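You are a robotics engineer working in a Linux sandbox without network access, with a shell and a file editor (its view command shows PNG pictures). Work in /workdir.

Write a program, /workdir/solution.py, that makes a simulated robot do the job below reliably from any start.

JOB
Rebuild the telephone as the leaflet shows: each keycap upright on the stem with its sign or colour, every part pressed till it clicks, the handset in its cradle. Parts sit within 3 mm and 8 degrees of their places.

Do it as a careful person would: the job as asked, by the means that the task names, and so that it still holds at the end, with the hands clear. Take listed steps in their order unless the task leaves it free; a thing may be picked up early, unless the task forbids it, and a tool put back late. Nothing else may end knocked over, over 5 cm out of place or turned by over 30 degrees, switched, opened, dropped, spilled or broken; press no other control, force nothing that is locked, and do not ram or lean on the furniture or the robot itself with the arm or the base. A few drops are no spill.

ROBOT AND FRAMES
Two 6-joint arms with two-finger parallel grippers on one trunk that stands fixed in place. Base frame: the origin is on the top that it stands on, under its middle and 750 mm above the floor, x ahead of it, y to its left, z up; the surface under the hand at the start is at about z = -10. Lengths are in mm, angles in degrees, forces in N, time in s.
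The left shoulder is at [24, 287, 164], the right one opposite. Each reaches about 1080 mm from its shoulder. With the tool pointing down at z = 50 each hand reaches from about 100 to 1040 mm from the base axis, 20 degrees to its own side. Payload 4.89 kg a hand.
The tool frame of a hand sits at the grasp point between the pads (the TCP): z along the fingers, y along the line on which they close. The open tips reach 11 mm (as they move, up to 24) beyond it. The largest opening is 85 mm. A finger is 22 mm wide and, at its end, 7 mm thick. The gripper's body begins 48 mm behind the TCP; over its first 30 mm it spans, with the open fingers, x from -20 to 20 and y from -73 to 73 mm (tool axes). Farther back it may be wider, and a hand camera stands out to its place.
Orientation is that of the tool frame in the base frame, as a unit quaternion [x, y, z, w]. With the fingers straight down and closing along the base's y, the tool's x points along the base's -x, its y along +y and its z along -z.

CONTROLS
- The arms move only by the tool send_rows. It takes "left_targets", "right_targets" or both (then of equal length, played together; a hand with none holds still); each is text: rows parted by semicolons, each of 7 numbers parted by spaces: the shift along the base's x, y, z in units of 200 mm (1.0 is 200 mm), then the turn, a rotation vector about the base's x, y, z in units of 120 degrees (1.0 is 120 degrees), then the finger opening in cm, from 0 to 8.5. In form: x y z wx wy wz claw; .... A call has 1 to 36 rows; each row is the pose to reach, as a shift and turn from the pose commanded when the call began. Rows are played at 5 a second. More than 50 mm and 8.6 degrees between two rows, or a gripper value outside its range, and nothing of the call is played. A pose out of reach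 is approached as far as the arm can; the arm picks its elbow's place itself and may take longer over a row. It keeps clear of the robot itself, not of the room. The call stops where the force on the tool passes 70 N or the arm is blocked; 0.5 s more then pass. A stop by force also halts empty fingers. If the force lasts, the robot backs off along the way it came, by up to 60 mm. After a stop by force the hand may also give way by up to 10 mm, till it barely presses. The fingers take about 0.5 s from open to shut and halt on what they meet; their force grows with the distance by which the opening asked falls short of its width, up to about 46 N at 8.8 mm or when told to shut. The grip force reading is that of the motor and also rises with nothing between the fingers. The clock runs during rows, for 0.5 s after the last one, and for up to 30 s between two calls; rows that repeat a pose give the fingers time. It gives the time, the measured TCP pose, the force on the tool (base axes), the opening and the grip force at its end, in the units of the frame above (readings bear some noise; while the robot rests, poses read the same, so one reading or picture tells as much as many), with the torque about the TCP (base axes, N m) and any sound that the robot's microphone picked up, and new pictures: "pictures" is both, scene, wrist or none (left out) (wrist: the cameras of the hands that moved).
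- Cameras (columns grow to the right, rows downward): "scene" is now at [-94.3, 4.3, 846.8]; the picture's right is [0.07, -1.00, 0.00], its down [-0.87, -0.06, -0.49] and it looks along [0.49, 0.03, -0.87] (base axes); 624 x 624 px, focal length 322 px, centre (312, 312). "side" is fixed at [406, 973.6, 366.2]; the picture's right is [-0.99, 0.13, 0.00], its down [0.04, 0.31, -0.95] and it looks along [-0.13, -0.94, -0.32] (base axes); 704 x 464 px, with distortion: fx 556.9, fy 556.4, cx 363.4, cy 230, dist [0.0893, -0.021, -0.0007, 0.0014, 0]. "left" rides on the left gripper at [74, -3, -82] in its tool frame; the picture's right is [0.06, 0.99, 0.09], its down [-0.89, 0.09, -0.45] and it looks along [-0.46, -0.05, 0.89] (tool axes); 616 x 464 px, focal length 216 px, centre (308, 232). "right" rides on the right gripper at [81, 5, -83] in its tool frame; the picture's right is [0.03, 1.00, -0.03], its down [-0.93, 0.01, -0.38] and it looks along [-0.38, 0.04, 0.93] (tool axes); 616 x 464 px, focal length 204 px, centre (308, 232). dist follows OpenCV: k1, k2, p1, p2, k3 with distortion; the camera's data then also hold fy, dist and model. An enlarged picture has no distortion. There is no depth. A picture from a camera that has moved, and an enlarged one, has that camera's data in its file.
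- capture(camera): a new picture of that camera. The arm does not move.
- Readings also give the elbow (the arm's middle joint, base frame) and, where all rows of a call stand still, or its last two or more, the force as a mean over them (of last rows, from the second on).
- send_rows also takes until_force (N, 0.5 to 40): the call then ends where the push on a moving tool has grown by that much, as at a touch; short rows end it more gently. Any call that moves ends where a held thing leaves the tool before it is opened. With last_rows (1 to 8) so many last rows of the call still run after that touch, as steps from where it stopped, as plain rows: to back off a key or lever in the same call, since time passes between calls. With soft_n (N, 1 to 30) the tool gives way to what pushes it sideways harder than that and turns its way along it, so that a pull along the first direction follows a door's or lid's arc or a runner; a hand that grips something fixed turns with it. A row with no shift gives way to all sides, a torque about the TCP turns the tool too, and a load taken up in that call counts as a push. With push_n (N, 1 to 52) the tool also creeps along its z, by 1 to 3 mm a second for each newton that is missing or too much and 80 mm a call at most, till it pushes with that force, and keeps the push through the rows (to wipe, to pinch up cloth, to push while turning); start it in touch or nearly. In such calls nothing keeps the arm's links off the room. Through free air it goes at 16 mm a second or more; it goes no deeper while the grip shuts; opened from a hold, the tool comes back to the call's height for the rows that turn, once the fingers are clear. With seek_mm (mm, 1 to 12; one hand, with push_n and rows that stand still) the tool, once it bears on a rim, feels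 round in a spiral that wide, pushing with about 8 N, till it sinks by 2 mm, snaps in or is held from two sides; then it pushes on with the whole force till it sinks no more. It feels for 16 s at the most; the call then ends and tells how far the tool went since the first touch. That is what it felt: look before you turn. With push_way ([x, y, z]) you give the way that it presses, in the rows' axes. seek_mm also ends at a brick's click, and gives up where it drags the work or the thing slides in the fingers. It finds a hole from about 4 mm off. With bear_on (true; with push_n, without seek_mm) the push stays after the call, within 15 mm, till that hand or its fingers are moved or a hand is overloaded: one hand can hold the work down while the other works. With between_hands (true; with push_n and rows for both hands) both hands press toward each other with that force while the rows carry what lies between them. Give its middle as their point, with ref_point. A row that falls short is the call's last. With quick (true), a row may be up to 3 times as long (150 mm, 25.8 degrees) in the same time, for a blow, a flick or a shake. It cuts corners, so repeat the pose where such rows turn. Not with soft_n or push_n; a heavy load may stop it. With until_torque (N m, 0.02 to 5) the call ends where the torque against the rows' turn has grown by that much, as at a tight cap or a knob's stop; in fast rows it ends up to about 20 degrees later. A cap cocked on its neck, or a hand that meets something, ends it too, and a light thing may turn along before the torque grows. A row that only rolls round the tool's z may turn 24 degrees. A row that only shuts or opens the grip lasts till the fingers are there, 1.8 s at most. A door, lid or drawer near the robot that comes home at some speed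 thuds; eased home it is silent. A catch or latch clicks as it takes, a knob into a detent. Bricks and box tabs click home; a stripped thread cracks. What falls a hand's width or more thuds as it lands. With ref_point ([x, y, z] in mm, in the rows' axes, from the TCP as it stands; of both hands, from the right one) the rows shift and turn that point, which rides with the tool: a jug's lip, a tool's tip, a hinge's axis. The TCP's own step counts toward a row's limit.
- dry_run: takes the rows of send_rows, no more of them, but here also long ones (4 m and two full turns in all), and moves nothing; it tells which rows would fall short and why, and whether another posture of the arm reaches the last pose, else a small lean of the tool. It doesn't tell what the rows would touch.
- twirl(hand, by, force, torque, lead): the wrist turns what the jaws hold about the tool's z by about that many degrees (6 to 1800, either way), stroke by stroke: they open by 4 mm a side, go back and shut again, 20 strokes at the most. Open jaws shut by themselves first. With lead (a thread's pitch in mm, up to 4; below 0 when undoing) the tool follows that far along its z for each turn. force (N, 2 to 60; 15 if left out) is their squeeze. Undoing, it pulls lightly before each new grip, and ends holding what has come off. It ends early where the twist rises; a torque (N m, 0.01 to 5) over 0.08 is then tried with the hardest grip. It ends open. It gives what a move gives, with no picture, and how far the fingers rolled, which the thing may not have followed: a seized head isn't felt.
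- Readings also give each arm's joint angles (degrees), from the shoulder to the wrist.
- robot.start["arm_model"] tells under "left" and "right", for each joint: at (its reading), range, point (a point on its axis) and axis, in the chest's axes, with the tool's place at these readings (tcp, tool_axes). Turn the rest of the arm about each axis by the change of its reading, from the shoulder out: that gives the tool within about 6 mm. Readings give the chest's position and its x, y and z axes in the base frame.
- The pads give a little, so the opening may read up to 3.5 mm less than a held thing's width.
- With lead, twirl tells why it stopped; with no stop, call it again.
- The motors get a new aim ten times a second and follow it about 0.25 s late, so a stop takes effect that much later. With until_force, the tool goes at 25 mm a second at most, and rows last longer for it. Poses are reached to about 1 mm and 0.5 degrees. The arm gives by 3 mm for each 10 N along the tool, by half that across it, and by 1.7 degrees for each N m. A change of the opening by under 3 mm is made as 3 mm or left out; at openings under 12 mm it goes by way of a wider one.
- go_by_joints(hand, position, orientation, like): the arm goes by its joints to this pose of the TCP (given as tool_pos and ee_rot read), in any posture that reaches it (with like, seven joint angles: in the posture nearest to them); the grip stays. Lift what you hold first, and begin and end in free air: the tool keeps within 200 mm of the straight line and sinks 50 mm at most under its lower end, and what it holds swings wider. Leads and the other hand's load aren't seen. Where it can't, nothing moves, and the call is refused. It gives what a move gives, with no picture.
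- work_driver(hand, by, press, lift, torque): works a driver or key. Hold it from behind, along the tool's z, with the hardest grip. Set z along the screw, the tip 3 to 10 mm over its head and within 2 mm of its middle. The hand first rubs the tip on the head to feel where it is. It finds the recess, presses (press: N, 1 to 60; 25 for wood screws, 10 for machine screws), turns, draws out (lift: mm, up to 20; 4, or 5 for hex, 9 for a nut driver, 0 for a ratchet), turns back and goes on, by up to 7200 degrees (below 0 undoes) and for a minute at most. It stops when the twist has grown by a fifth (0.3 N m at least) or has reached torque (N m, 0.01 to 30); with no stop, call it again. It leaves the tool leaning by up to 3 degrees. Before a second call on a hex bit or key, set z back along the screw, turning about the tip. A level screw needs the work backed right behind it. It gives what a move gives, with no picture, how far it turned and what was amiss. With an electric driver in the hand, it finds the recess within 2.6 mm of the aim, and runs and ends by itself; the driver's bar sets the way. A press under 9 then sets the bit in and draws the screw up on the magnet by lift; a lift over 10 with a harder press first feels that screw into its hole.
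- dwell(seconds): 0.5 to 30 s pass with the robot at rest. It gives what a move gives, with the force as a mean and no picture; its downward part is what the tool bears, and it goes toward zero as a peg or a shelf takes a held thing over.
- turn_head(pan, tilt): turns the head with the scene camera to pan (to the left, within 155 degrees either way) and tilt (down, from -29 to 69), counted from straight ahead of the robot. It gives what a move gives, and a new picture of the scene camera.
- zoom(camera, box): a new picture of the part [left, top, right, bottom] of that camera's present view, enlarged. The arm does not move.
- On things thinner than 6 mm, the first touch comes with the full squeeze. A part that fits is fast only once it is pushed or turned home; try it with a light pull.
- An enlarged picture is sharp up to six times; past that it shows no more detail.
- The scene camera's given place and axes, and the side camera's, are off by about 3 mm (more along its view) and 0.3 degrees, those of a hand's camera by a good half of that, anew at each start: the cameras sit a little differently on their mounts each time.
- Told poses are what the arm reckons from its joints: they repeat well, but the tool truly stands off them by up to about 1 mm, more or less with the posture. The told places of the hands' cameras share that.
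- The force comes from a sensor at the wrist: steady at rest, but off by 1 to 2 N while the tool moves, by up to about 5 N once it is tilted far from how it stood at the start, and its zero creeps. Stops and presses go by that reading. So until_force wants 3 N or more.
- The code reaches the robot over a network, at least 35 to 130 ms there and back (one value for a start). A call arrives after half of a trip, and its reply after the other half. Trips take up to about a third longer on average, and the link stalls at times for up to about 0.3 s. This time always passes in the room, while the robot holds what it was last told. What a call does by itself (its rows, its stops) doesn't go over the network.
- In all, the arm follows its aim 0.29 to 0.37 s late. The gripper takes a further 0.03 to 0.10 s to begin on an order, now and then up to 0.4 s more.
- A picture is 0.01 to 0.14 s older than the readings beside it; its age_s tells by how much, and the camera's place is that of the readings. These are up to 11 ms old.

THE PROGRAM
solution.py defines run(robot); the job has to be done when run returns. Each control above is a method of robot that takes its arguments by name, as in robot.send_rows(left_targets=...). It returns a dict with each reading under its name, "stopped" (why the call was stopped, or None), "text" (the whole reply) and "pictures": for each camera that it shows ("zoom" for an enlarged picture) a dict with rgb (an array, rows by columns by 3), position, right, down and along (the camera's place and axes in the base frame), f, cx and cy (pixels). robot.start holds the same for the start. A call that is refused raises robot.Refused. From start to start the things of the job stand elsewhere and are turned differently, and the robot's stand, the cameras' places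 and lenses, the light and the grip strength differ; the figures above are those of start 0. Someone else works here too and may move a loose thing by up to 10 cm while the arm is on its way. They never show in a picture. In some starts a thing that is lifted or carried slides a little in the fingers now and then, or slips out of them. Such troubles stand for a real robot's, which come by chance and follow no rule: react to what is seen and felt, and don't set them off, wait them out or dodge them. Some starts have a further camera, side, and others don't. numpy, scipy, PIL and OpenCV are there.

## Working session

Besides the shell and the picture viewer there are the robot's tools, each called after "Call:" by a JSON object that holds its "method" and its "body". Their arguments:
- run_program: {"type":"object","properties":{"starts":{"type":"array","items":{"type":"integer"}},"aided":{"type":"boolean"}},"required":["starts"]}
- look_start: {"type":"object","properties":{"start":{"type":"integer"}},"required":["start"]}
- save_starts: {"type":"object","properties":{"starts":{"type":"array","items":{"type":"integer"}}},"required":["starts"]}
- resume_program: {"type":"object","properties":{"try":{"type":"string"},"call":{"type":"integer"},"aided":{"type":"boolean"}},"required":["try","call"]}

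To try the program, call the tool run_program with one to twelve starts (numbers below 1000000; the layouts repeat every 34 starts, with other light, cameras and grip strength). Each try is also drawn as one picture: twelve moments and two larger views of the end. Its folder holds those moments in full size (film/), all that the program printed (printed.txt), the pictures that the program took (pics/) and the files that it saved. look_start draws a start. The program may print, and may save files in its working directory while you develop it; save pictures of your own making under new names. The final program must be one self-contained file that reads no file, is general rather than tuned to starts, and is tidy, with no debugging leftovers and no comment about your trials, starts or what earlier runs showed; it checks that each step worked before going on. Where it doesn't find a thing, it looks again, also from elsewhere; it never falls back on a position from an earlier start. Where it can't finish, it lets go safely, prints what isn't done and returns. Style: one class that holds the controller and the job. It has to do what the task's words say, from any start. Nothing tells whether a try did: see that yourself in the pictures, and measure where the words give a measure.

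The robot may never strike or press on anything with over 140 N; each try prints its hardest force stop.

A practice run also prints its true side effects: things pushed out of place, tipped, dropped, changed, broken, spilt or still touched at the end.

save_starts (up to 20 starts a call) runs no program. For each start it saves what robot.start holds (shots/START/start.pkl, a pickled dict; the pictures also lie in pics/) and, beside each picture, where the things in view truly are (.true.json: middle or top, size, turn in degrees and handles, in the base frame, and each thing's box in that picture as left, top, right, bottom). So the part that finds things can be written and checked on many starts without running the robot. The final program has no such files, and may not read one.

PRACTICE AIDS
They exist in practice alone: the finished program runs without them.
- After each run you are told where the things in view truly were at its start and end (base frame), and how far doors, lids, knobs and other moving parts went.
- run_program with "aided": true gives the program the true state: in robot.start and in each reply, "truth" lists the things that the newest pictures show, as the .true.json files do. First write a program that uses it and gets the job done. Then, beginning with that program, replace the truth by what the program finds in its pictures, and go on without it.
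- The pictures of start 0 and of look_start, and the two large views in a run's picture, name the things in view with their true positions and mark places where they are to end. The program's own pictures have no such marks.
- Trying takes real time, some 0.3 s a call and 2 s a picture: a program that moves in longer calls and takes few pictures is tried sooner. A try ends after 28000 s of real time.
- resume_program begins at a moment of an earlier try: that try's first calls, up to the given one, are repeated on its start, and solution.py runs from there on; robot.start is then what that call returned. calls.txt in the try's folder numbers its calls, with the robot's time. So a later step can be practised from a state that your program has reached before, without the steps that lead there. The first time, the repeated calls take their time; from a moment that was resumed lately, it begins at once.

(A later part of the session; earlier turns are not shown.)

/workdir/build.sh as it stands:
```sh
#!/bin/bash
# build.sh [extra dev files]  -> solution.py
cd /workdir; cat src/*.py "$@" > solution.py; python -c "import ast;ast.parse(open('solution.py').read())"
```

```bash
cd /workdir && cat src/d_vision.py src/e_finding.py; cut -c1-150 src/cz_signs.py; cat dev/trace.py dev/last4.py dev/sub.py dev/ld.py dev/why.sh
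```

```text
# ---------------------------------------------------------------------------------- pictures

def view_of(picture):
    """A picture with its camera matrix and the camera's pose."""
    pose = frame(picture["position"])
    axes = np.column_stack([picture["right"], picture["down"], picture["along"]])
    pose[:3, :3] = Rotation.from_matrix(axes).as_matrix()
    lens = np.array([[picture["f"], 0, picture["cx"] - 0.5],
                     [0, picture["f"], picture["cy"] - 0.5], [0, 0, 1]])
    return SimpleNamespace(rgb=np.asarray(picture["rgb"], np.uint8), lens=lens, pose=pose)


def project(view, points):
    rays = apply(inverse(view.pose), points) @ view.lens.T
    return rays[..., :2] / np.maximum(rays[..., 2:], 1.0)


def onto_level(view, pixels, z):
    """Where the rays through these pixels meet the level z."""
    pixels = np.atleast_2d(pixels)
    rays = np.column_stack([pixels, np.ones(len(pixels))]) @ (
        view.pose[:3, :3] @ inverse(view.lens)).T
    return view.pose[:3, 3] + rays * (z - view.pose[2, 3]) / np.minimum(rays[:, 2:], -1e-3)


def rectify(view, pose, size, density):
    """The x-y plane of a pose as seen from straight above, at so many pixels per mm."""
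    width, height = (int(round(side * density)) for side in size)
    plane = np.array([[1, 0, -(width - 1) / 2], [0, -1, (height - 1) / 2], [0, 0, 0],
                      [0, 0, density]]) / density
    warp = view.lens @ (inverse(view.pose) @ pose)[:3] @ plane
    return np.float32(cv2.warpPerspective(view.rgb, warp, (width, height),
                                          flags=cv2.INTER_LINEAR | cv2.WARP_INVERSE_MAP))


def density_at(view, point):
    """Pixels per mm at a point."""
    return view.lens[0, 0] / max(apply(inverse(view.pose), point)[2], 1.0)


def tones(rgb):
    """Warmth, greenness and lightness on a log scale; shade changes only the last."""
    logs = np.log(np.asarray(rgb, np.float32) + 4)
    return logs @ np.float32([[1, -0.5, 1 / 3], [0, 1, 1 / 3], [-1, -0.5, 1 / 3]])


def outline(view, solids, pose, spacing):
    """Points (in the solids' own frame) on their joint silhouette, and its outward normals."""
    flats = [project(view, apply(pose, solid)).astype(np.float32) for solid in solids]
    hulls = [cv2.convexHull(pixels, returnPoints=False)[:, 0] for pixels in flats]
    points, normals = [], []
    for own, (solid, pixels, hull) in enumerate(zip(solids, flats, hulls)):
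        others = [flats[k][hulls[k]] for k in range(len(solids)) if k != own]
        for first, second in zip(hull, np.roll(hull, -1)):
            side = pixels[second] - pixels[first]
            count = min(int(round(norm(side) / spacing)), 80)
            for share in (np.arange(count) + 0.5) / max(count, 1):
                pixel = (pixels[first] + share * side).tolist()
                if all(cv2.pointPolygonTest(other, pixel, True) < -3 for other in others):
                    points.append(solid[first] + share * (solid[second] - solid[first]))
                    normals.append(np.array([side[1], -side[0]]) / norm(side))
    return np.reshape(points, (-1, 3)), np.reshape(normals, (-1, 2))


def find_edges(view, solids, pose, contrast, reach):
    """Search across a silhouette for the steepest outward fall of the tone 'contrast'."""
    points, normals = outline(view, solids, pose, 6)
    pixels = project(view, apply(pose, points))
    inside = ((pixels > 6) & (pixels < np.array(view.rgb.shape[1::-1]) - 7)).all(axis=1)
    points, normals, pixels = points[inside], normals[inside], pixels[inside]
    if not len(points):
        return SimpleNamespace(points=points, normals=normals, pixels=pixels, sought=0)
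    half = max(reach * density_at(view, pose[:3, 3]), 2.0) + 4
    steps = np.arange(-half, half + 0.1, 0.5)
    across = pixels[:, None] + normals[:, None] * steps[:, None]
    along = (normals[:, ::-1] * (1, -1))[:, None]
    strips = [cv2.remap(view.rgb, np.float32(across + along * k), None, cv2.INTER_LINEAR,
                        borderMode=cv2.BORDER_REPLICATE) for k in range(-2, 3)]
    profile = tones(np.mean(strips, axis=0)) @ contrast
    fall = -ndimage.gaussian_filter1d(profile, 2.4, axis=1, order=1)[:, 8:-8]
    best = fall.argmax(axis=1)
    rows, peak = np.arange(len(best)), np.clip(best, 1, fall.shape[1] - 2)
    before, top, after = (fall[rows, peak + k] for k in (-1, 0, 1))
    offset = steps[peak + 8] + 0.25 * (before - after) / np.minimum(before - 2 * top + after, -1e-9)
    found = (best == peak) & (top > 0.008)
    return SimpleNamespace(points=points[found], normals=normals[found], sought=len(points),
                           pixels=(pixels + normals * offset[:, None])[found])


def edge_misses(view, edges, pose, scale=1.0):
    """How far, in pixels, the found edges lie from the model's."""
    return ((project(view, apply(pose, edges.points * scale)) - edges.pixels)
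            * edges.normals).sum(axis=1)


def fit_outline(view, solids, pose, contrast, reaches, freedoms=(0, 1, 5)):
    """Move convex solids until their silhouette lies on the picture's edges.

    Returns the pose and the share of the silhouette that agrees with the picture.
    """
    for reach in reaches:
        edges = find_edges(view, solids, pose, contrast, reach)
        if len(edges.points) < 8:
            return pose, 0.0
        slack = max(0.4, 0.2 * reach * density_at(view, pose[:3, 3]))
        amounts = least_squares(
            lambda x: np.append(edge_misses(view, edges, nudge(pose, freedoms, x)), 0.02 * x),
            np.zeros(len(freedoms)), loss="cauchy", f_scale=slack, max_nfev=15).x
        pose = nudge(pose, freedoms, amounts)
    close = abs(edge_misses(view, edges, pose)) < max(1.0, 0.3 * density_at(view, pose[:3, 3]))
    return pose, close.sum() / edges.sought


# ---------------------------------------------------------------------------------- finding things

def table_tone(view, level):
    """The table's tone in this camera: it is the bluest large surface in front of the robot."""
    rgb = rectify(view, flat(300, 0, level), (400, 700), 0.25).reshape(-1, 3)
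    seen = tones(rgb[rgb.max(axis=1) > 40])
    return np.median(seen[abs(seen[:, 0] - np.percentile(seen[:, 0], 25)) < 0.06], axis=0)


def chart_of(view, table, centre, size):
    """A level map at 1 pixel per mm, with a mask for each family of colours."""
    rgb = rectify(view, flat(*centre), size, 1)
    seen = cv2.erode(np.uint8(rgb.any(axis=2)), np.ones((5, 5))) > 0
    tone = tones(cv2.GaussianBlur(rgb, (0, 0), 1)) - np.float32(table)
    coarse, ground = tone[4::8, 4::8], 0
    for dimmest in (0.9, 0.5, 0.35):
        bare = (norm(coarse[..., :2]) < 0.12) & (abs(coarse - ground)[..., 2] < dimmest)
        bare = cv2.erode(np.float32(bare), np.ones((3, 3)))
        ground = (cv2.GaussianBlur(coarse * bare[..., None], (0, 0), 7)
                  / (cv2.GaussianBlur(bare, (0, 0), 7)[..., None] + 1e-4))
    warmth, greenness, lightness = np.moveaxis(tone - cv2.resize(ground, size), 2, 0)
    rules = {"warm": warmth > 0.75, "green": greenness > 0.24, "blue": warmth < -0.33,
             "table": (np.hypot(warmth, greenness) < 0.11) & (lightness > -0.55),
             "other": warmth < 0, "dark": lightness < -0.3, "neutral": seen}
    family = np.argmax(list(rules.values()), axis=0)
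    masks = {name: seen & (family == index) for index, name in enumerate(rules)}
    origin = np.array(centre) + ((1 - size[0]) / 2, (size[1] - 1) / 2, 0)
    return SimpleNamespace(masks=masks, origin=origin, eye=view.pose[:3, 3])


def chart_points(chart, pixels, rise=0.0):
    """Base-frame points of map pixels that show something this far above the map's level."""
    points = chart.origin + np.reshape(pixels, (-1, 2)) @ np.array([[1, 0, 0], [0, -1, 0]])
    return points + (chart.eye - points) * rise / (chart.eye[2] - chart.origin[2])


def patches(chart, family, rise, areas, thinnest=5):
    """Patches of a colour family, largest first, each with the pose and sides of the rectangle
    round it.  The pose's x lies along the longer side."""
    mask = np.uint8(chart.masks[family])
    for operation, width in ((cv2.MORPH_CLOSE, 3 if family == "neutral" else 5),
                             (cv2.MORPH_OPEN, thinnest)):
        disc = cv2.getStructuringElement(cv2.MORPH_ELLIPSE, (width, width))
        mask = cv2.morphologyEx(mask, operation, disc)
    contours = cv2.findContours(mask, cv2.RETR_LIST, cv2.CHAIN_APPROX_SIMPLE)[0]
    found = []
    for contour in sorted(contours, key=cv2.contourArea, reverse=True):
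        if areas[0] < -cv2.contourArea(contour, oriented=True) < areas[1]:
            border = np.float32(chart_points(chart, contour, rise)[:, :2])
            centre, sides, yaw = cv2.minAreaRect(border)
            pose = flat(*centre, chart.origin[2] + rise, yaw + 90 * (sides[1] > sides[0]))
            found.append(SimpleNamespace(pose=pose, sides=sorted(sides)[::-1], border=border))
    return found


def find_table(chart):
    """Pose of the middle of the table's far edge, with x pointing away, and the table's width."""
    border = patches(chart, "table", 0, (1e4, np.inf), 15)[0].border
    ahead = border[border[:, 0] > 240]
    yaws = np.arange(-25, 25, 0.25)
    across = [ahead @ flat(yaw=yaw)[:2, 1] for yaw in yaws]
    pose = flat(0, 0, chart.origin[2], yaws[np.ptp(across, axis=1).argmin()])
    along, across = (ahead @ pose[:2, :2]).T
    return pose @ flat(along.max(), (across.min() + across.max()) / 2), np.ptp(across)


def find_leaflet(chart):
    """Pose of the middle of the leaflet's lower edge, with x pointing behind it, and its width."""
    border = patches(chart, "neutral", 0, (2e3, np.inf), 3)[0].border
    corners = cv2.approxPolyDP(cv2.convexHull(border), 10, True)[:, 0]
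    sides = [(first, second) for first, second in zip(corners, np.roll(corners, 1, axis=0))
             if abs(first[1] - second[1]) > 200]
    right, left = sorted(min(sides, key=lambda side: side[0][0] + side[1][0]), key=lambda end: end[1])
    dx, dy = left - right
    return flat(*(left + right) / 2, chart.origin[2], np.degrees(np.arctan2(-dx, dy))), np.hypot(dx, dy)


def find_phone(view, chart, mark, contrast, likely_scale):
    """Pose and scale of the telephone, from the patch that looks most like its mark."""
    sides, centre = np.ptp(mark, axis=0)[:2], mark.mean(axis=0)
    family, area = "green" if contrast is GREENER else "neutral", sides.prod()
    deck = np.array([(x, y, 0) for x in range(-125, 60, 20) for y in range(-90, 100, 20)])
    guesses = []
    rise = likely_scale * (DECK_HEIGHT + centre[2])
    for patch in patches(chart, family, rise, (0.4 * area, 1.5 * area)):
        scale = patch.sides[0] / sides.max()
        for yaw in (0, 180) if sides[0] > sides[1] else (90, -90):
            pose = patch.pose @ flat(yaw=yaw) @ frame(-scale * centre)
            pose, share = fit_outline(view, [scale * mark], pose, contrast, (6, 3, 1.5))
            columns, rows, _ = ((apply(pose, scale * deck) - chart.origin) * (1, -1, 0)).T
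            bare = ndimage.map_coordinates(chart.masks["table"], (rows, columns), order=0).mean()
            if bare < 0.1 and 0.85 < scale < 1.15:
                guesses.append((share - bare, pose, scale))
    if not guesses:
        raise LookupError("the telephone is not in sight")
    return max(guesses, key=lambda guess: guess[0])[1:]


def keep_within(chart, corners, keep=True):
    """Blank the map outside (or inside) a convex figure."""
    inside = np.zeros(chart.masks["table"].shape, np.uint8)
    cv2.fillConvexPoly(inside, np.int32((corners - chart.origin)[:, :2] * (1, -1)), 1)
    for mask in chart.masks.values():
        mask &= inside == keep


def read_pads(view, table, phone, scale):
    """The colour round each stem of the coloured row."""
    colours = []
    for pad in PADS:
        patch = rectify(view, phone @ frame(scale * np.array(pad)), (14 * scale, 10 * scale), 3)
        hues = (tones(patch) - table).reshape(-1, 1, 3)[..., :2]
        votes = np.bincount(norm(hues - list(HUES.values())).argmin(axis=1), minlength=len(HUES))
        colours.append(max(WORDS, key=lambda colour: votes[list(HUES).index(colour)]))
    return colours


def strokes(rgb, density, light):
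    """How far thin light (or dark) strokes stand out whatever the shade, and the ground behind them."""
    grey = cv2.GaussianBlur(rgb[..., :3 if light else 2].mean(axis=2), (0, 0), 0.6) + 4
    ground = cv2.morphologyEx(grey, cv2.MORPH_OPEN if light else cv2.MORPH_CLOSE,
                              np.ones((int(2.4 * density) * 2 + 1,) * 2))
    return abs(grey / ground - 1), ground


def match_sign(view, keys, pose, reach, yaws, density):
    """For each key, the best correlation of its lettering near a pose, and the key's pose there."""
    scale, height = keys[0].scale, keys[0].height
    blur = np.hypot(0.45 / density_at(view, pose[:3, 3]), 0.65 / density)
    stamps = [cv2.resize(cv2.GaussianBlur(LETTERING[key.name], (0, 0), 5 * blur), None,
                         fx=density / 5, fy=density / 5, interpolation=cv2.INTER_AREA) for key in keys]
    lights = [key.colour not in ("neutral", "yellow") for key in keys]
    margin = int(reach * density)
    size = (np.array(stamps[0].shape[::-1]) + 2 * margin) * scale / density
    best = [(-1.0, pose)] * len(keys)
    for yaw in yaws:
        top = rectify(view, pose @ flat(0, 0, height, yaw), size, density / scale)
        inks = {light: strokes(top, density, light)[0] for light in set(lights)}
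        for index, (stamp, light) in enumerate(zip(stamps, lights)):
            score, place = summit(cv2.matchTemplate(inks[light], stamp, cv2.TM_CCOEFF_NORMED))
            if score > best[index][0]:
                down, right = (place - margin) * scale / density
                best[index] = score, pose @ flat(yaw=yaw) @ flat(right, -down)
    return best


def summit(scores):
    """Height and place of a table's maximum, between its entries."""
    row, column = np.add(np.unravel_index(scores[1:-1, 1:-1].argmax(), np.subtract(scores.shape, 2)), 1)
    lines = np.array([scores[row - 1:row + 2, column], scores[row, column - 1:column + 2]])
    slope = (lines[:, 2] - lines[:, 0]) / 2
    offset = np.clip(slope / np.maximum(lines @ (-1, 2, -1), 1e-6), -0.5, 0.5)
    return scores[row, column] + slope @ offset / 2, offset + (row, column)


def blotchiness(view, key, pose):
    """How far the ground round a key's lettering is from one evenly lit face."""
    top = rectify(view, raised(pose, key.height), (14.4 * key.scale, 10.4 * key.scale), 2.5 / key.scale)
    ink, ground = strokes(top, 2.5, key.colour not in ("neutral", "yellow"))
    slopes = np.column_stack([np.ones(ground.size), *np.indices(ground.shape).reshape(2, -1)])
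    lightness = np.log(ground).ravel()
    return np.std(lightness - slopes @ np.linalg.lstsq(slopes, lightness)[0]) + max(0.3 - ink.max(), 0)


def read_key(view, keys, pose, reach):
    """Which of these keys stands upright near a pose: its name, its pose and the certainty."""
    rough = sorted(zip(keys, match_sign(view, keys, pose, reach, range(0, 360, 10), 2.5)),
                   key=lambda match: -match[1][0])
    readings = []
    for key, (_, rough_pose) in rough[:3]:
        middle = (np.array(ndimage.center_of_mass(LETTERING[key.name])) - (25.5, 35.5)) * key.scale / 5
        pivot = flat(middle[1], -middle[0])
        for turn in range(0, 360, 72 if key.name == "*" else 180):
            place = rough_pose @ pivot @ flat(yaw=turn) @ inverse(pivot)
            (_, place), = match_sign(view, [key], place, 1.2, range(-6, 7, 2), 5)
            (score, place), = match_sign(view, [key], place, 0.6, np.arange(-1, 1.1, 0.5), 5)
            readings.append((key.name, place, score - 2 * max(blotchiness(view, key, place) - 0.04, 0)))
    return max(readings, key=lambda reading: reading[2])


def fit_label(view, pose, scale, reaches):
    """The face plate's pose from the white label on its bar."""
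    return fit_outline(view, [scale * LABEL], pose, LIGHTER, reaches)


def fit_part(view, part, pose, reach):
    """Pose of an unlettered part that lies within reach of a guess, and the certainty."""
    reaches = [step for step in (12, 12, 6, 6, 3) if step <= reach] + [1.5, 0.8]
    pose, share = fit_outline(view, part.solids, pose, WARMER, reaches)
    if part.name == "face plate":
        pose, label_share = fit_label(view, pose, part.scale, (1.5, 0.8))
        share = min(1.5 * share, label_share)
    return pose, share ** (0.25 if part.colour == "dark" else 0.5)


def examine(view, parts, family, pose):
    """Name, pose and certainty of the small part of this colour family near a pose."""
    keys = [parts[name] for name in LETTERING if FAMILIES[parts[name].colour] == family]
    readings = [read_key(view, keys, pose, 8)]
    blank = parts.get({"warm": "knob", "neutral": "hook cap"}.get(family))
    if blank and readings[0][2] < SURE:
        readings += [(blank.name, *fit_part(view, blank, pose @ flat(yaw=yaw), 6))
                     for yaw in (90, 60, 120)]
    return max(readings, key=lambda reading: reading[2])


def match_shape(chart, part):
    """Rough pose of a large dark part: where its outline is dark within and bare table without."""
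    dark, bare = (cv2.resize(np.float32(chart.masks[colour]), None, fx=0.25, fy=0.25,
                             interpolation=cv2.INTER_AREA) for colour in ("dark", "table"))
    best, place = -1.0, None
    for yaw in range(0, 180, 6):
        shape = np.zeros((61, 61), np.float32)
        for solid in part.solids:
            corners = apply(flat(yaw=yaw), solid)[:, :2] * (4, -4) + 480
            cv2.fillConvexPoly(shape, cv2.convexHull(np.int32(corners)), 1, shift=4)
        ring = cv2.dilate(shape, np.ones((9, 9))) - cv2.dilate(shape, np.ones((5, 5)))
        within, without = (cv2.filter2D(mask, -1, kernel / kernel.sum(), borderType=cv2.BORDER_CONSTANT)
                           for mask, kernel in ((dark, shape), (bare, ring)))
        score, (row, column) = summit(within ** 4 * without)
        if score > best:
            x, y, _ = chart_points(chart, (4 * column + 1.5, 4 * row + 1.5), 0.6 * part.height)[0]
            best, place = score, flat(x, y, chart.origin[2], yaw)
    return place


def calibrate(views, phone, scale, first):
    """Make several views of the circuit board agree; only the first camera may set scale and height.

    Returns the correction of the camera's pose, the telephone's pose and the scale.
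    """
    board, found, pose = [scale * BOARD], [], phone
    for view in views:
        pose, _ = fit_outline(view, board, pose, GREENER, (12, 12, 6), (0, 1, 2, 5))
        leaning, share = fit_outline(view, board, pose, GREENER, (3, 1.5, 1), range(6))
        if share < 0.7:
            raise LookupError("the telephone is not where it was")
        found.append(find_edges(view, board, leaning, GREENER, 1))
    spread = [2, 2, 2, 0.15, 0.15, 0.15, 20, 20, 5] + ([20, 5] if first else [0.02, 0.005])

    def unpack(x):
        return frame(x[:3], x[3:6]), nudge(phone, (0, 1, 5, 2), x[6:10]), scale * (1 + x[10] / 100)

    def misses(x):
        fix, place, size = unpack(x)
        return np.concatenate([x / spread] + [
            edge_misses(SimpleNamespace(lens=view.lens, pose=view.pose @ fix), edges, place, size / scale)
            for view, edges in zip(views, found)])

    solution = least_squares(misses, np.zeros(11), loss="soft_l1")
    if np.percentile(abs(solution.fun), 90) > 3:
        raise RuntimeError("the views of the telephone disagree")
    return unpack(solution.x)


# The lettering of the keys, in the order of WORDS and DIGITS, at 5 pixels per mm.
LETTERING = dict(zip([*WORDS.values(), *DIGITS], np.unpackbits(np.frombuffer(zlib.decompress(base64.b85decode(
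    "c-rlmF^=Ol6oyF<7<N{>g;u<V0~l7Wk{dXki-AQ$h0DD`&O*b5yUY<nV+wbP7Ac|tf*4xjPsx<!^*YITu^0k|Ka554@j"
    "br(ks3n2+4f_tBrznSujZhbQ73rS%xFMiK{3rVKowCAI6cw)WSWN$0NZ`{YIbg%(=$e59D;F3^Hb4+`D|Vlnb6${BzYo"
    "Rb1(-<-rHSmYCloM%+};mM~0i7+2>lAjmeMujf(hQ^6mbUoG=TD|3)V4D4F854Z%^dvIVm?77`26>{}qheiGY@u;Yttf"
    "c~|S!VbvjF;_xt6wi-&GwI&!*F{t}vs*I?yT1%0i}&z+Z4;zqTBH>bwB#0S7}hOF3sE8FkrH_sEyRo~u`4GFF=y)Iu1u"
    "E6oa&GJGM+YYT*k8##K-AumLv_NRRh0IvpPwbj#n)x3(F))xQd^rMU>2ijAtjXv!8$`X-(qk51RiX%J&f6-?(8FG1OS#"
    "HMKdXp2&o=^>(YDNX$0mpo$iLQi~@tr5o~d3%^>Jat{VjJLo<90o~gHbu-1bnZi$M&B$o|UHf|FzOA?0#sCo@1!Mr@fY"
    "yLAb5H<OhAF-eFcOY3_%`YWctFLjd<2zKOH&|%B_db>YPTHbpmtl~l!Gml4rqDRK>#F-&m0DWxVH@YC<<&cjq%jL;pmO"
    "=qH45vir$$F%%VfHJQx>Kj(D8`IRpRjV`9q3W19VEF&%`mi|HVgFoVJ{+6B)41#yCfo$tH3Iy2-5EFADMgp*K9H!jjM_"
    "jy_ed)|A@`;b2(O?w5e3U_w5#R2I6vMTiI-wr5%eFhvHa6q&LtQ`nIiYU(kD?kM(9Z&!(0NMffU{gll3Jl`e+idrN&zU"
    "!Dz0Kyq44@v#t_v_&%+-}U@w9us095B$KuxcHIdB<kh0zRBFO{LP-UQN#Ogc<YiAe|PSqD0nB0YT}`~MDOU6ttsRtIKu"
    ")$;{P>q?sy*b1?zAh2W%iV%1)0l3-upKel{7bO7M^oN7msVJ|UUpQ2~57`K?D}XX#m*Xo4!jzB7X)j(n)Yav`yAX`Z#o"
    "c+@RdabOT+E9sJV_60r3b$Sco9N`)d&wGS#?$zzkK+*V8sx;T~}ae@(u77Z5bYS(<{f_O|YM-KN0mH8v%MDFW_+~0LeD"
    "xn0#HbutN8tJzZAHGvLtGJ_OIO{?RB%>YCniG}6I+@J%i(68_P!r+|g!InWx~3-x0Nie0;h)fcty1{q`(JXSNf?o(LSG"
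    "vl%`tux$mZn+GvMv6bJd`<CHh6hgQ{F8OnN(J|KQhZz5JIq}2{1q^JUXERSJPdd5@co9bP0<S~{@(QxxpSFdC}dQ<zn8"
    "o193|mi9bB?RcTPaOb^z*+#2&J9pw$Iv)$idD7&bJ%TbEyHmREr{ynmwZTB-xDJ|?Cr3V?Mm0VEEj1AYNwz|5^wt^6@e"
    "4?wwB{Vwwp=tU0}fFghxFzdiMb4DGkSaJT^CmOu}IsKc#i6~Pca5)Cr0qucvp$>g{Px}X4yBnJ"
)), np.uint8)).reshape(16, 52, 72).astype(np.float32)))


# ======== development tracing
import time as _time, pickle as _pickle, traceback as _tb
np.set_printoptions(suppress=True, precision=2, linewidth=200)
_LOG=[]; _T0=_time.time(); _PICS=[]; _N=[0]; _TRUTH={}
def _p(*a):
    _LOG.append(' '.join(str(x) for x in a))
def _f(p): return '(%.1f %.1f %.1f|%.1f)'%(*p[:3,3],yaw_of(p))
def _wrapf(name,show):
    f=globals()[name]
    def g(*a,**k):
        r=f(*a,**k)
        t=show(a,r)
        if t: _p('     ',name,t)
        return r
    globals()[name]=g
_wrapf('read_key',lambda a,r: a[0].rgb.shape[1]<700 and '%s %s %.3f'%(r[0],_f(r[1]),r[2]))
_wrapf('fit_outline',lambda a,r: a[0].rgb.shape[1]<700 and '%s d%s %.2f'%(_f(r[0]),_f(inverse(a[2])@r[0]),r[1]))
_wrapf('calibrate',lambda a,r: '%s %s phone %s s %.4f level %.2f'%(r[0][:3,3],turn_of(r[0]),_f(r[1]),r[2],r[1][2,3]-32*r[2]))
_wrapf('route',lambda a,r: len(r)>2 and 'via %d'%(len(r)-2))
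class _Robot:
    def __init__(s,r): s._r=r; s.start=r.start; s.Refused=r.Refused
    def __getattr__(s,n):
        f=getattr(s._r,n)
        def g(**k):
            _N[0]+=1; r=f(**k)
            for t in r.get('truth') or []: _TRUTH[t['name'].split()[0]]=t
            if n=='send_rows':
                h='left' if 'left_targets' in k else 'right'
                _p('      #%d t=%.1f %s n=%d'%(_N[0],r['t'],h[0],k[h+'_targets'].count(';')+1),r[h+'_tool_pos'],'F',r[h+'_wrist_force'],'w',r[h+'_gripper_width'],r.get('heard') or '',r['stopped'] or '',{q:v for q,v in r.items() if q not in s.start and q not in('truth','heard') and 'allow' not in q and 'mean' not in q} or '')
            return r
        return g
def _wrapm(name,show=lambda s,a,r:''):
    f=getattr(Rebuilder,name)
    def g(s,*a,**k):
        _p('  >',name,*[getattr(x,'name',x) for x in a if isinstance(x,(str,int,float)) or hasattr(x,'name')]); s._in=name
        r=f(s,*a,**k)
        t=show(s,a,r)
        if t: _p('  <',name,t)
        return r
    setattr(Rebuilder,name,g)
for _n in 'mount insert set_down calibrate_hand_camera search press_from_above park check_hold track_phone press right'.split():
    if hasattr(Rebuilder,_n): _wrapm(_n)
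_wrapm('survey',lambda s,a,r:'phone %s s %.3f missing %s %s'%(_f(s.phone),s.scale,[n for n in s.parts if n not in s.loose and n not in s.seated],{n:_f(p) for n,p in s.loose.items()}))
_wrapm('approach',lambda s,a,r:'%s w %.1f lean %.0f cost %.1f direct %s'%(r.hand,r.width,np.degrees(np.arcsin(r.grip[2,0])),r.cost,r.seat is not None))
_wrapm('pick',lambda s,a,r:'held %s'%_f(inverse(s.held.grip)))
_wrapm('seen_grip',lambda s,a,r:'%s d%.1f'%(_f(inverse(r)),gap(r,s.held.grip)[0]))
_pic=Rebuilder.picture
def _picture(s,c,b):
    v=_pic(s,c,b)
    if c!='scene':
        _PICS.append(dict(n=_N[0],tag=getattr(s,'_in',''),hand=c,rgb=v.rgb,lens=v.lens,pose=v.pose,tool=s.tool(),phone=s.phone,scale=s.scale,level=s.level,held=s.held and (s.held.part.name,s.held.grip),seated=list(s.seated),truth=dict(_TRUTH)))
        _p('      pic %d #%d'%(len(_PICS)-1,_N[0]))
    return v
Rebuilder.picture=_picture
_print=print
def print(*a):
    _dump(); _p('!!!',*a); _print('#%d'%_N[0],*[str(x)[:150] for x in a])
_B=[]
def _dump():
    _pickle.dump({k:v for k,v in _B[0].__dict__.items() if k not in('robot','cameras')}|{'reading':{k:v for k,v in _B[0].reading.items() if k!='pictures'},'truth':dict(_TRUTH)},open('state%d.pkl'%_N[0],'wb'))
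def _main(b): b.rebuild()
def run(robot):
    b=Rebuilder(_Robot(robot)); _B.append(b)
    try: _main(b)
    except Exception: _dump(); _print(_tb.format_exc()[-600:])
    open('log.txt','w').write('\n'.join(_LOG)+'\n')
    for p in _PICS: p['rgb']=cv2.imencode('.png',p['rgb'])[1]
    _pickle.dump(_PICS,open('views.pkl','wb'))
    _print('seated %d t=%.0f real=%.0f cpu=%.0f'%(len(b.seated),b.reading['t'],_time.time()-_T0,_time.process_time()))

_i0=Rebuilder.insert
def _ins(s):
    h=s.held; _i0(s)
    if h.part.name not in LETTERING: s._in='seated'; s.close_up(apply(s.phone@h.seat,(0,0,h.part.height)),1.2*np.ptp(footprint(h.part))+30)
Rebuilder.insert=_ins
def sub(f,a,b):
    f='/workdir/'+f
    s=open(f).read(); assert s.count(a)==1,(f,a[:80],s.count(a)); open(f,'w').write(s.replace(a,b))
def redef(f,name,new):
    """replace a function or method by name"""
    import ast
    f='/workdir/'+f; s=open(f).read(); L=s.split('\n')
    n,=[n for n in ast.walk(ast.parse(s)) if isinstance(n,ast.FunctionDef) and n.name==name]
    L[n.lineno-1:n.end_lineno+(not new)]=new.strip('\n').split('\n') if new else []
    open(f,'w').write('\n'.join(L))
G='src/g_job.py'; F='src/f_arms.py'; E='src/e_finding.py'; D='src/d_vision.py'; C='src/c_parts.py'; B='src/b_geometry.py'; A='src/a_head.py'
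import glob,pickle,sys,time
sys.path.insert(0,'/workdir/tmp')
from mont import mont
exec(''.join(open(f).read() for f in sorted(glob.glob('/workdir/src/*.py'))))
def load(run):
    return pickle.load(open(f'/workdir/runs/{run}/pics.pkl','rb'))
def bgr(a): return np.ascontiguousarray(np.clip(a,0,255).astype(np.uint8)[...,::-1])
RUNS=['006_start0','006_start10']+['008_start%d'%k for k in (1,2,3,4,6,8,11,12,16,18)]
def canvas(run):
    import os
    f=f'/workdir/tmp/canvas_{run}.pkl'
    if os.path.exists(f):
        d=pickle.load(open(f,'rb')); return d
    P=load(run); full=[p for p in P if p['tag']=='full'][0]
    C=cv2.resize(full['rgb'],None,fx=6,fy=6,interpolation=cv2.INTER_CUBIC)
    for p in P:
        if p['tag']=='tile':
            A=np.float32([[1,0,full['cx']*6-p['cx']],[0,1,full['cy']*6-p['cy']]]).round()
            cv2.warpAffine(p['rgb'],A,C.shape[1::-1],dst=C,borderMode=cv2.BORDER_TRANSPARENT)
    d=dict(full,rgb=C,f=full['f']*6,cx=full['cx']*6,cy=full['cy']*6)
    return d
def shrink(d,k):
    return dict(d,rgb=cv2.resize(d['rgb'],None,fx=1/k,fy=1/k,interpolation=cv2.INTER_AREA),f=d['f']/k,cx=d['cx']/k,cy=d['cy']/k)
def truth(run):
    import json
    s=int(run.split('start')[1])%34
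    T={}
    for f in glob.glob(f'/workdir/shots/{s}/pics/*.true.json'):
        j=json.load(open(f))
        for t in (j if isinstance(j,list) else j['things']): T[t['name'].split()[0]]=t
    return T
COL=dict(table=(90,110,140),neutral=(255,255,255),warm=(255,100,0),blue=(0,0,255),green=(0,200,0),dark=(40,40,40),other=(0,160,160))
def paint(ch): return np.ascontiguousarray(np.rot90(bgr(sum(ch.masks[c][...,None]*np.array(COL[c]) for c in COL))))
def draw(v,solids,pose,im=None,gain=1,col=(0,255,255)):
    im=bgr(v.rgb*gain) if im is None else im
    pts,_=outline(v,solids,pose,4)
    for u in project(v,apply(pose,pts)).round().astype(int):
        if 0<=u[0]<im.shape[1] and 0<=u[1]<im.shape[0]: im[u[1],u[0]]=col
    return im
def v0(p):
    v=view_of(p); v.pose=v.pose@frame([-1.489,1.499,-0.169],[-0.103,-0.014,-0.136]); return v
np.set_printoptions(suppress=True,precision=2,linewidth=200)
def views(run):
    V=[SimpleNamespace(**p) for p in pickle.load(open(glob.glob(f'/workdir/runs/{run}*/views.pkl' if not run[-1].isdigit() or 'start' not in run else f'/workdir/runs/{run}/views.pkl')[0],'rb'))]
    for v in V: v.rgb=cv2.imdecode(v.rgb,1)
    return V
def fake(s=0):
    return Rebuilder(SimpleNamespace(start=pickle.load(open(f'/workdir/shots/{s}/start.pkl','rb'))))

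def state(run,n):
    b=fake(int(run.split('start')[1])%34); b.__dict__.update(pickle.load(open(f'/workdir/runs/{run}/state{n}.pkl','rb'))); return b
#!/bin/bash
# why.sh run nlines [pattern]
grep -v " pic \|> seen\|> track\|> check\|> park\|> mount\|> approach\|> press " /workdir/runs/$1/log.txt | grep -B${2:-5} "!!! $3" | sed 's/^ *//' | cut -c1-${4:-125}
```

```bash
cd /workdir && ./build.sh dev/trace.py dev/last4.py; du -sh runs; df -h . | tail -1
```

```text
1.3G	runs
/dev/vda        252G  3.1G   79G   4% /
```

Call:
{"method": "run_program", "body": {"starts": [0,5,12,1]}}

```text
start 0: the program ran to its end; ended at 493 s after 343 calls; force stops 0; side effects: none; picture: runs/017_start0/film.png
truly, at the start (base frame, mm): telephone base middle [316.0, 115.0, 10.0], turned -87.0 degrees; washed handset middle [453.0, 411.0, 7.0], turned -177.0 degrees; one keycap middle [259.0, 357.0, -3.0], turned 57.0 degrees; two keycap middle [171.0, 416.0, -3.0], turned -175.0 degrees; three keycap middle [411.0, -35.0, -3.0], turned -83.0 degrees; four keycap middle [196.0, 345.0, -3.0], turned 63.0 degrees; five keycap middle [179.0, 114.0, -3.0], turned -23.0 degrees; six keycap middle [467.0, -46.0, -3.0], turned -5.0 degrees; seven keycap middle [279.0, -202.0, -3.0], turned 145.0 degrees; eight keycap middle [138.0, 22.0, -3.0], turned -39.0 degrees; nine keycap middle [284.0, 315.0, -3.0], turned -89.0 degrees; star keycap middle [151.0, 288.0, -3.0], turned 52.0 degrees; zero keycap middle [267.0, -29.0, -3.0], turned -37.0 degrees; hash keycap middle [330.0, 447.0, -3.0], turned 140.0 degrees; help keycap middle [224.0, -44.0, -3.0], turned -146.0 degrees; reception keycap middle [96.0, 242.0, -3.0], turned -123.0 degrees
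truly, at the end (base frame, mm): telephone base middle [314.0, 115.0, 10.0], turned -88.0 degrees; washed handset middle [311.0, 186.0, 39.0], turned 92.0 degrees; one keycap middle [312.0, 110.0, 29.0], turned -87.0 degrees; two keycap middle [313.0, 78.0, 29.0], turned -90.0 degrees; three keycap middle [315.0, 46.0, 29.0], turned -88.0 degrees; four keycap middle [287.0, 109.0, 29.0], turned -88.0 degrees; five keycap middle [288.0, 77.0, 29.0], turned -88.0 degrees; six keycap middle [289.0, 45.0, 29.0], turned -87.0 degrees; seven keycap middle [261.0, 108.0, 29.0], turned -88.0 degrees; eight keycap middle [262.0, 76.0, 29.0], turned -87.0 degrees; nine keycap middle [264.0, 44.0, 29.0], turned -87.0 degrees; star keycap middle [236.0, 107.0, 29.0], turned -89.0 degrees; zero keycap middle [237.0, 75.0, 29.0], turned -88.0 degrees; hash keycap middle [238.0, 43.0, 29.0], turned 92.0 degrees; help keycap middle [371.0, 122.0, 29.0], turned -88.0 degrees; reception keycap middle [373.0, 94.0, 29.0], turned -88.0 degrees
seated 20 t=493 real=417 cpu=22

start 5: the program crashed; ended at 128 s after 94 calls; force stops 0; side effects: tel green is still touched; picture: runs/017_start5/film.png
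truly, at the start (base frame, mm): telephone base middle [285.0, 81.0, 14.0], turned -103.0 degrees; washed handset middle [421.0, 350.0, 11.0], turned -10.0 degrees; one keycap middle [32.0, -156.0, 1.0], turned 167.0 degrees; two keycap middle [285.0, 434.0, 1.0], turned -4.0 degrees; three keycap middle [400.0, 528.0, 1.0], turned 89.0 degrees; four keycap middle [19.0, -77.0, 1.0], turned 130.0 degrees; five keycap middle [190.0, -164.0, 1.0], turned -40.0 degrees; six keycap middle [369.0, -127.0, 1.0], turned -177.0 degrees; seven keycap middle [319.0, -75.0, 1.0], turned -134.0 degrees; eight keycap middle [120.0, 40.0, 1.0], turned -17.0 degrees; nine keycap middle [243.0, 361.0, 1.0], turned 13.0 degrees; star keycap middle [156.0, -60.0, 1.0], turned -73.0 degrees; zero keycap middle [246.0, 244.0, 1.0], turned -100.0 degrees; hash keycap middle [252.0, 295.0, 1.0], turned -40.0 degrees; help keycap middle [243.0, -190.0, 1.0], turned -159.0 degrees; reception keycap middle [323.0, 269.0, 1.0], turned -39.0 degrees
truly, at the end (base frame, mm): telephone base middle [285.0, 81.0, 14.0], turned -103.0 degrees; washed handset middle [421.0, 350.0, 11.0], turned -10.0 degrees; one keycap middle [32.0, -156.0, 1.0], turned 167.0 degrees; two keycap middle [285.0, 434.0, 1.0], turned -4.0 degrees; three keycap middle [400.0, 528.0, 1.0], turned 89.0 degrees; four keycap middle [19.0, -77.0, 1.0], turned 130.0 degrees; five keycap middle [190.0, -164.0, 1.0], turned -40.0 degrees; six keycap middle [369.0, -127.0, 1.0], turned -177.0 degrees; seven keycap middle [319.0, -75.0, 1.0], turned -134.0 degrees; eight keycap middle [120.0, 40.0, 1.0], turned -17.0 degrees; nine keycap middle [243.0, 361.0, 1.0], turned 13.0 degrees; star keycap middle [156.0, -60.0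, 1.0], turned -73.0 degrees; zero keycap middle [246.0, 244.0, 1.0], turned -100.0 degrees; hash keycap middle [252.0, 295.0, 1.0], turned -40.0 degrees; help keycap middle [340.0, 74.0, 32.0], turned -103.0 degrees; reception keycap middle [254.0, 322.0, 1.0], turned -30.0 degrees
t()
           ~~~~~~~~~~~^^
  File "solution.py", line 1389, in _ins
    h=s.held; _i0(s)
              ~~~^^^
  File "solution.py", line 1352, in g
    r=f(s,*a,**k)
  File "solution.py", line 1211, in insert
    raise RuntimeError("it does not slip onto its seat")
RuntimeError: it does not slip onto its seat

During handling of the above exception, another exception occurred:

Traceback (most recent call last):
  File "solution.py", line 1380, in run
    try: _main(b)
         ~~~~~^^^
  File "solution.py", line 1377, in _main
    def _main(b): b.rebuild()
                  ~~~~~~~~~^^
  File "solution.py", line 1310, in rebuild
    self.work()
    ~~~~~~~~~^^
  File "solution.py", line 1302, in work
    print(f"{name}: {setback}")
    ~~~~~^^^^^^^^^^^^^^^^^^^^^^
  File "solution.py", line 1373, in print
    _dump(); _p('!!!',*a); _print('#%d'%_N[0],*[str(x)[:150] for x in a])
    ~~~~~^^
  File "solution.py", line 1376, in _dump
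    _pickle.dump({k:v for k,v in _B[0].__dict__.items() if k not in('robot','cameras')}|{'reading':{k:v for k,v in _B[0].reading.items() if k!='pictures'},'truth':dict(_TRUTH)},open('state%d.pkl'%_N[0],'wb'))
    ~~~~~~~~~~~~^^^^^^^^^^^^^^^^^^^^^^^^^^^^^^^^^^^^^^^^^^^^^^^^^^^^^^^^^^^^^^^^^^^^^^^^^^^^^^^^^^^^^^^^^^^^^^^^^^^^^^^^^^^^^^^^^^^^^^^^^^^^^^^^^^^^^^^^^^^^^^^^^^^^^^^^^^^^^^^^^^^^^^^^^^^^^^^^^^^^^^^^^^^^^^^^
_pickle.PicklingError: Can't pickle <function backed at 0x7f7405260720>: import of module '<run_path>' failed

During handling of the above exception, another exception occurred:

Traceback (most recent call last):
  File "solution.py", line 1381, in run
    except Exception: _dump(); _print(_tb.format_exc()[-600:])
                      ~~~~~^^
  File "solution.py", line 1376, in _dump
    _pickle.dump({k:v for k,v in _B[0].__dict__.items() if k not in('robot','cameras')}|{'reading':{k:v for k,v in _B[0].reading.items() if k!='pictures'},'truth':dict(_TRUTH)},open('state%d.pkl'%_N[0],'wb'))
    ~~~~~~~~~~~~^^^^^^^^^^^^^^^^^^^^^^^^^^^^^^^^^^^^^^^^^^^^^^^^^^^^^^^^^^^^^^^^^^^^^^^^^^^^^^^^^^^^^^^^^^^^^^^^^^^^^^^^^^^^^^^^^^^^^^^^^^^^^^^^^^^^^^^^^^^^^^^^^^^^^^^^^^^^^^^^^^^^^^^^^^^^^^^^^^^^^^^^^^^^^^^^
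_pickle.PicklingError: Can't pickle <function backed at 0x7f7405260720>: import of module '<run_path>' failed

start 12: the program ran to its end; ended at 251 s after 174 calls; force stops 0; side effects: none; picture: runs/017_start12/film.png
truly, at the start (base frame, mm): telephone base middle [312.0, -139.0, 20.0], turned -89.0 degrees; washed handset middle [299.0, 207.0, 17.0], turned 90.0 degrees; one keycap middle [430.0, -573.0, 6.0], turned 87.0 degrees; two keycap middle [463.0, -12.0, 6.0], turned 166.0 degrees; three keycap middle [385.0, -273.0, 6.0], turned 55.0 degrees; four keycap middle [212.0, 4.0, 6.0], turned 19.0 degrees; five keycap middle [283.0, 61.0, 6.0], turned 131.0 degrees; six keycap middle [203.0, -402.0, 6.0], turned 174.0 degrees; seven keycap middle [132.0, -174.0, 6.0], turned -57.0 degrees; eight keycap middle [154.0, -264.0, 6.0], turned 110.0 degrees; nine keycap middle [414.0, -452.0, 6.0], turned 121.0 degrees; star keycap middle [432.0, 118.0, 6.0], turned -170.0 degrees; zero keycap middle [466.0, -330.0, 6.0], turned -70.0 degrees; hash keycap middle [55.0, -284.0, 6.0], turned 138.0 degrees; help keycap middle [121.0, -7.0, 6.0], turned -144.0 degrees; reception keycap middle [92.0, -140.0, 6.0], turned 110.0 degrees
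truly, at the end (base frame, mm): telephone base middle [311.0, -139.0, 20.0], turned -89.0 degrees; washed handset middle [299.0, 207.0, 17.0], turned 90.0 degrees; one keycap middle [309.0, -144.0, 39.0], turned -88.0 degrees; two keycap middle [309.0, -177.0, 39.0], turned -90.0 degrees; three keycap middle [310.0, -209.0, 39.0], turned -89.0 degrees; four keycap middle [283.0, -144.0, 39.0], turned -89.0 degrees; five keycap middle [283.0, -177.0, 39.0], turned -90.0 degrees; six keycap middle [203.0, -402.0, 6.0], turned 174.0 degrees; seven keycap middle [132.0, -174.0, 6.0], turned -57.0 degrees; eight keycap middle [154.0, -264.0, 6.0], turned 110.0 degrees; nine keycap middle [414.0, -452.0, 6.0], turned 121.0 degrees; star keycap middle [432.0, 118.0, 6.0], turned -170.0 degrees; zero keycap middle [466.0, -330.0, 6.0], turned -70.0 degrees; hash keycap middle [55.0, -284.0, 6.0], turned 138.0 degrees; help keycap middle [370.0, -134.0, 39.0], turned -90.0 degrees; reception keycap middle [370.0, -162.0, 39.0], turned -89.0 degrees
#174 6: there is no free way
#174 6: there is no free way
#174 6: there is no free way
#174 6: there is no free way
#174 6: there is no free way
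seated 9 t=251 real=255 cpu=53

start 1: the program crashed; ended at 185 s after 137 calls; force stops 0; side effects: tel three is still touched; picture: runs/017_start1/film.png
truly, at the start (base frame, mm): telephone base middle [326.0, -39.0, 12.0], turned -93.0 degrees; washed handset middle [463.0, 354.0, 9.0], turned 13.0 degrees; one keycap middle [130.0, 114.0, -1.0], turned 158.0 degrees; two keycap middle [155.0, 241.0, -1.0], turned 23.0 degrees; three keycap middle [422.0, -272.0, -1.0], turned 48.0 degrees; four keycap middle [94.0, -159.0, -1.0], turned -72.0 degrees; five keycap middle [104.0, 306.0, -1.0], turned 179.0 degrees; six keycap middle [254.0, 230.0, -1.0], turned -124.0 degrees; seven keycap middle [211.0, 130.0, -1.0], turned 114.0 degrees; eight keycap middle [445.0, 125.0, -1.0], turned -131.0 degrees; nine keycap middle [417.0, -217.0, -1.0], turned -135.0 degrees; star keycap middle [95.0, 213.0, -1.0], turned 123.0 degrees; zero keycap middle [260.0, 164.0, -1.0], turned -30.0 degrees; hash keycap middle [226.0, -232.0, -1.0], turned 46.0 degrees; help keycap middle [166.0, -38.0, -1.0], turned -109.0 degrees; reception keycap middle [367.0, 159.0, -1.0], turned -133.0 degrees
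truly, at the end (base frame, mm): telephone base middle [326.0, -39.0, 12.0], turned -93.0 degrees; washed handset middle [463.0, 354.0, 9.0], turned 13.0 degrees; one keycap middle [323.0, -44.0, 29.0], turned -93.0 degrees; two keycap middle [155.0, 241.0, -1.0], turned 23.0 degrees; three keycap middle [319.0, -105.0, 64.0], turned -93.0 degrees; four keycap middle [299.0, -43.0, 29.0], turned -93.0 degrees; five keycap middle [104.0, 306.0, -1.0], turned 179.0 degrees; six keycap middle [254.0, 230.0, -1.0], turned -124.0 degrees; seven keycap middle [211.0, 130.0, -1.0], turned 114.0 degrees; eight keycap middle [445.0, 125.0, -1.0], turned -131.0 degrees; nine keycap middle [417.0, -217.0, -1.0], turned -135.0 degrees; star keycap middle [95.0, 213.0, -1.0], turned 123.0 degrees; zero keycap middle [260.0, 164.0, -1.0], turned -30.0 degrees; hash keycap middle [226.0, -232.0, -1.0], turned 46.0 degrees; help keycap middle [380.0, -37.0, 29.0], turned -92.0 degrees; reception keycap middle [379.0, -64.0, 29.0], turned -93.0 degrees
lf.insert()
           ~~~~~~~~~~~^^
  File "solution.py", line 1389, in _ins
    h=s.held; _i0(s)
              ~~~^^^
  File "solution.py", line 1352, in g
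    r=f(s,*a,**k)
  File "solution.py", line 1200, in insert
    raise RuntimeError("it has slid in the fingers")
RuntimeError: it has slid in the fingers

During handling of the above exception, another exception occurred:

Traceback (most recent call last):
  File "solution.py", line 1380, in run
    try: _main(b)
         ~~~~~^^^
  File "solution.py", line 1377, in _main
    def _main(b): b.rebuild()
                  ~~~~~~~~~^^
  File "solution.py", line 1310, in rebuild
    self.work()
    ~~~~~~~~~^^
  File "solution.py", line 1302, in work
    print(f"{name}: {setback}")
    ~~~~~^^^^^^^^^^^^^^^^^^^^^^
  File "solution.py", line 1373, in print
    _dump(); _p('!!!',*a); _print('#%d'%_N[0],*[str(x)[:150] for x in a])
    ~~~~~^^
  File "solution.py", line 1376, in _dump
    _pickle.dump({k:v for k,v in _B[0].__dict__.items() if k not in('robot','cameras')}|{'reading':{k:v for k,v in _B[0].reading.items() if k!='pictures'},'truth':dict(_TRUTH)},open('state%d.pkl'%_N[0],'wb'))
    ~~~~~~~~~~~~^^^^^^^^^^^^^^^^^^^^^^^^^^^^^^^^^^^^^^^^^^^^^^^^^^^^^^^^^^^^^^^^^^^^^^^^^^^^^^^^^^^^^^^^^^^^^^^^^^^^^^^^^^^^^^^^^^^^^^^^^^^^^^^^^^^^^^^^^^^^^^^^^^^^^^^^^^^^^^^^^^^^^^^^^^^^^^^^^^^^^^^^^^^^^^^^
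_pickle.PicklingError: Can't pickle <function backed at 0x7f70e2240720>: import of module '<run_path>' failed

During handling of the above exception, another exception occurred:

Traceback (most recent call last):
  File "solution.py", line 1381, in run
    except Exception: _dump(); _print(_tb.format_exc()[-600:])
                      ~~~~~^^
  File "solution.py", line 1376, in _dump
    _pickle.dump({k:v for k,v in _B[0].__dict__.items() if k not in('robot','cameras')}|{'reading':{k:v for k,v in _B[0].reading.items() if k!='pictures'},'truth':dict(_TRUTH)},open('state%d.pkl'%_N[0],'wb'))
    ~~~~~~~~~~~~^^^^^^^^^^^^^^^^^^^^^^^^^^^^^^^^^^^^^^^^^^^^^^^^^^^^^^^^^^^^^^^^^^^^^^^^^^^^^^^^^^^^^^^^^^^^^^^^^^^^^^^^^^^^^^^^^^^^^^^^^^^^^^^^^^^^^^^^^^^^^^^^^^^^^^^^^^^^^^^^^^^^^^^^^^^^^^^^^^^^^^^^^^^^^^^^
_pickle.PicklingError: Can't pickle <function backed at 0x7f70e2240720>: import of module '<run_path>' failed
```

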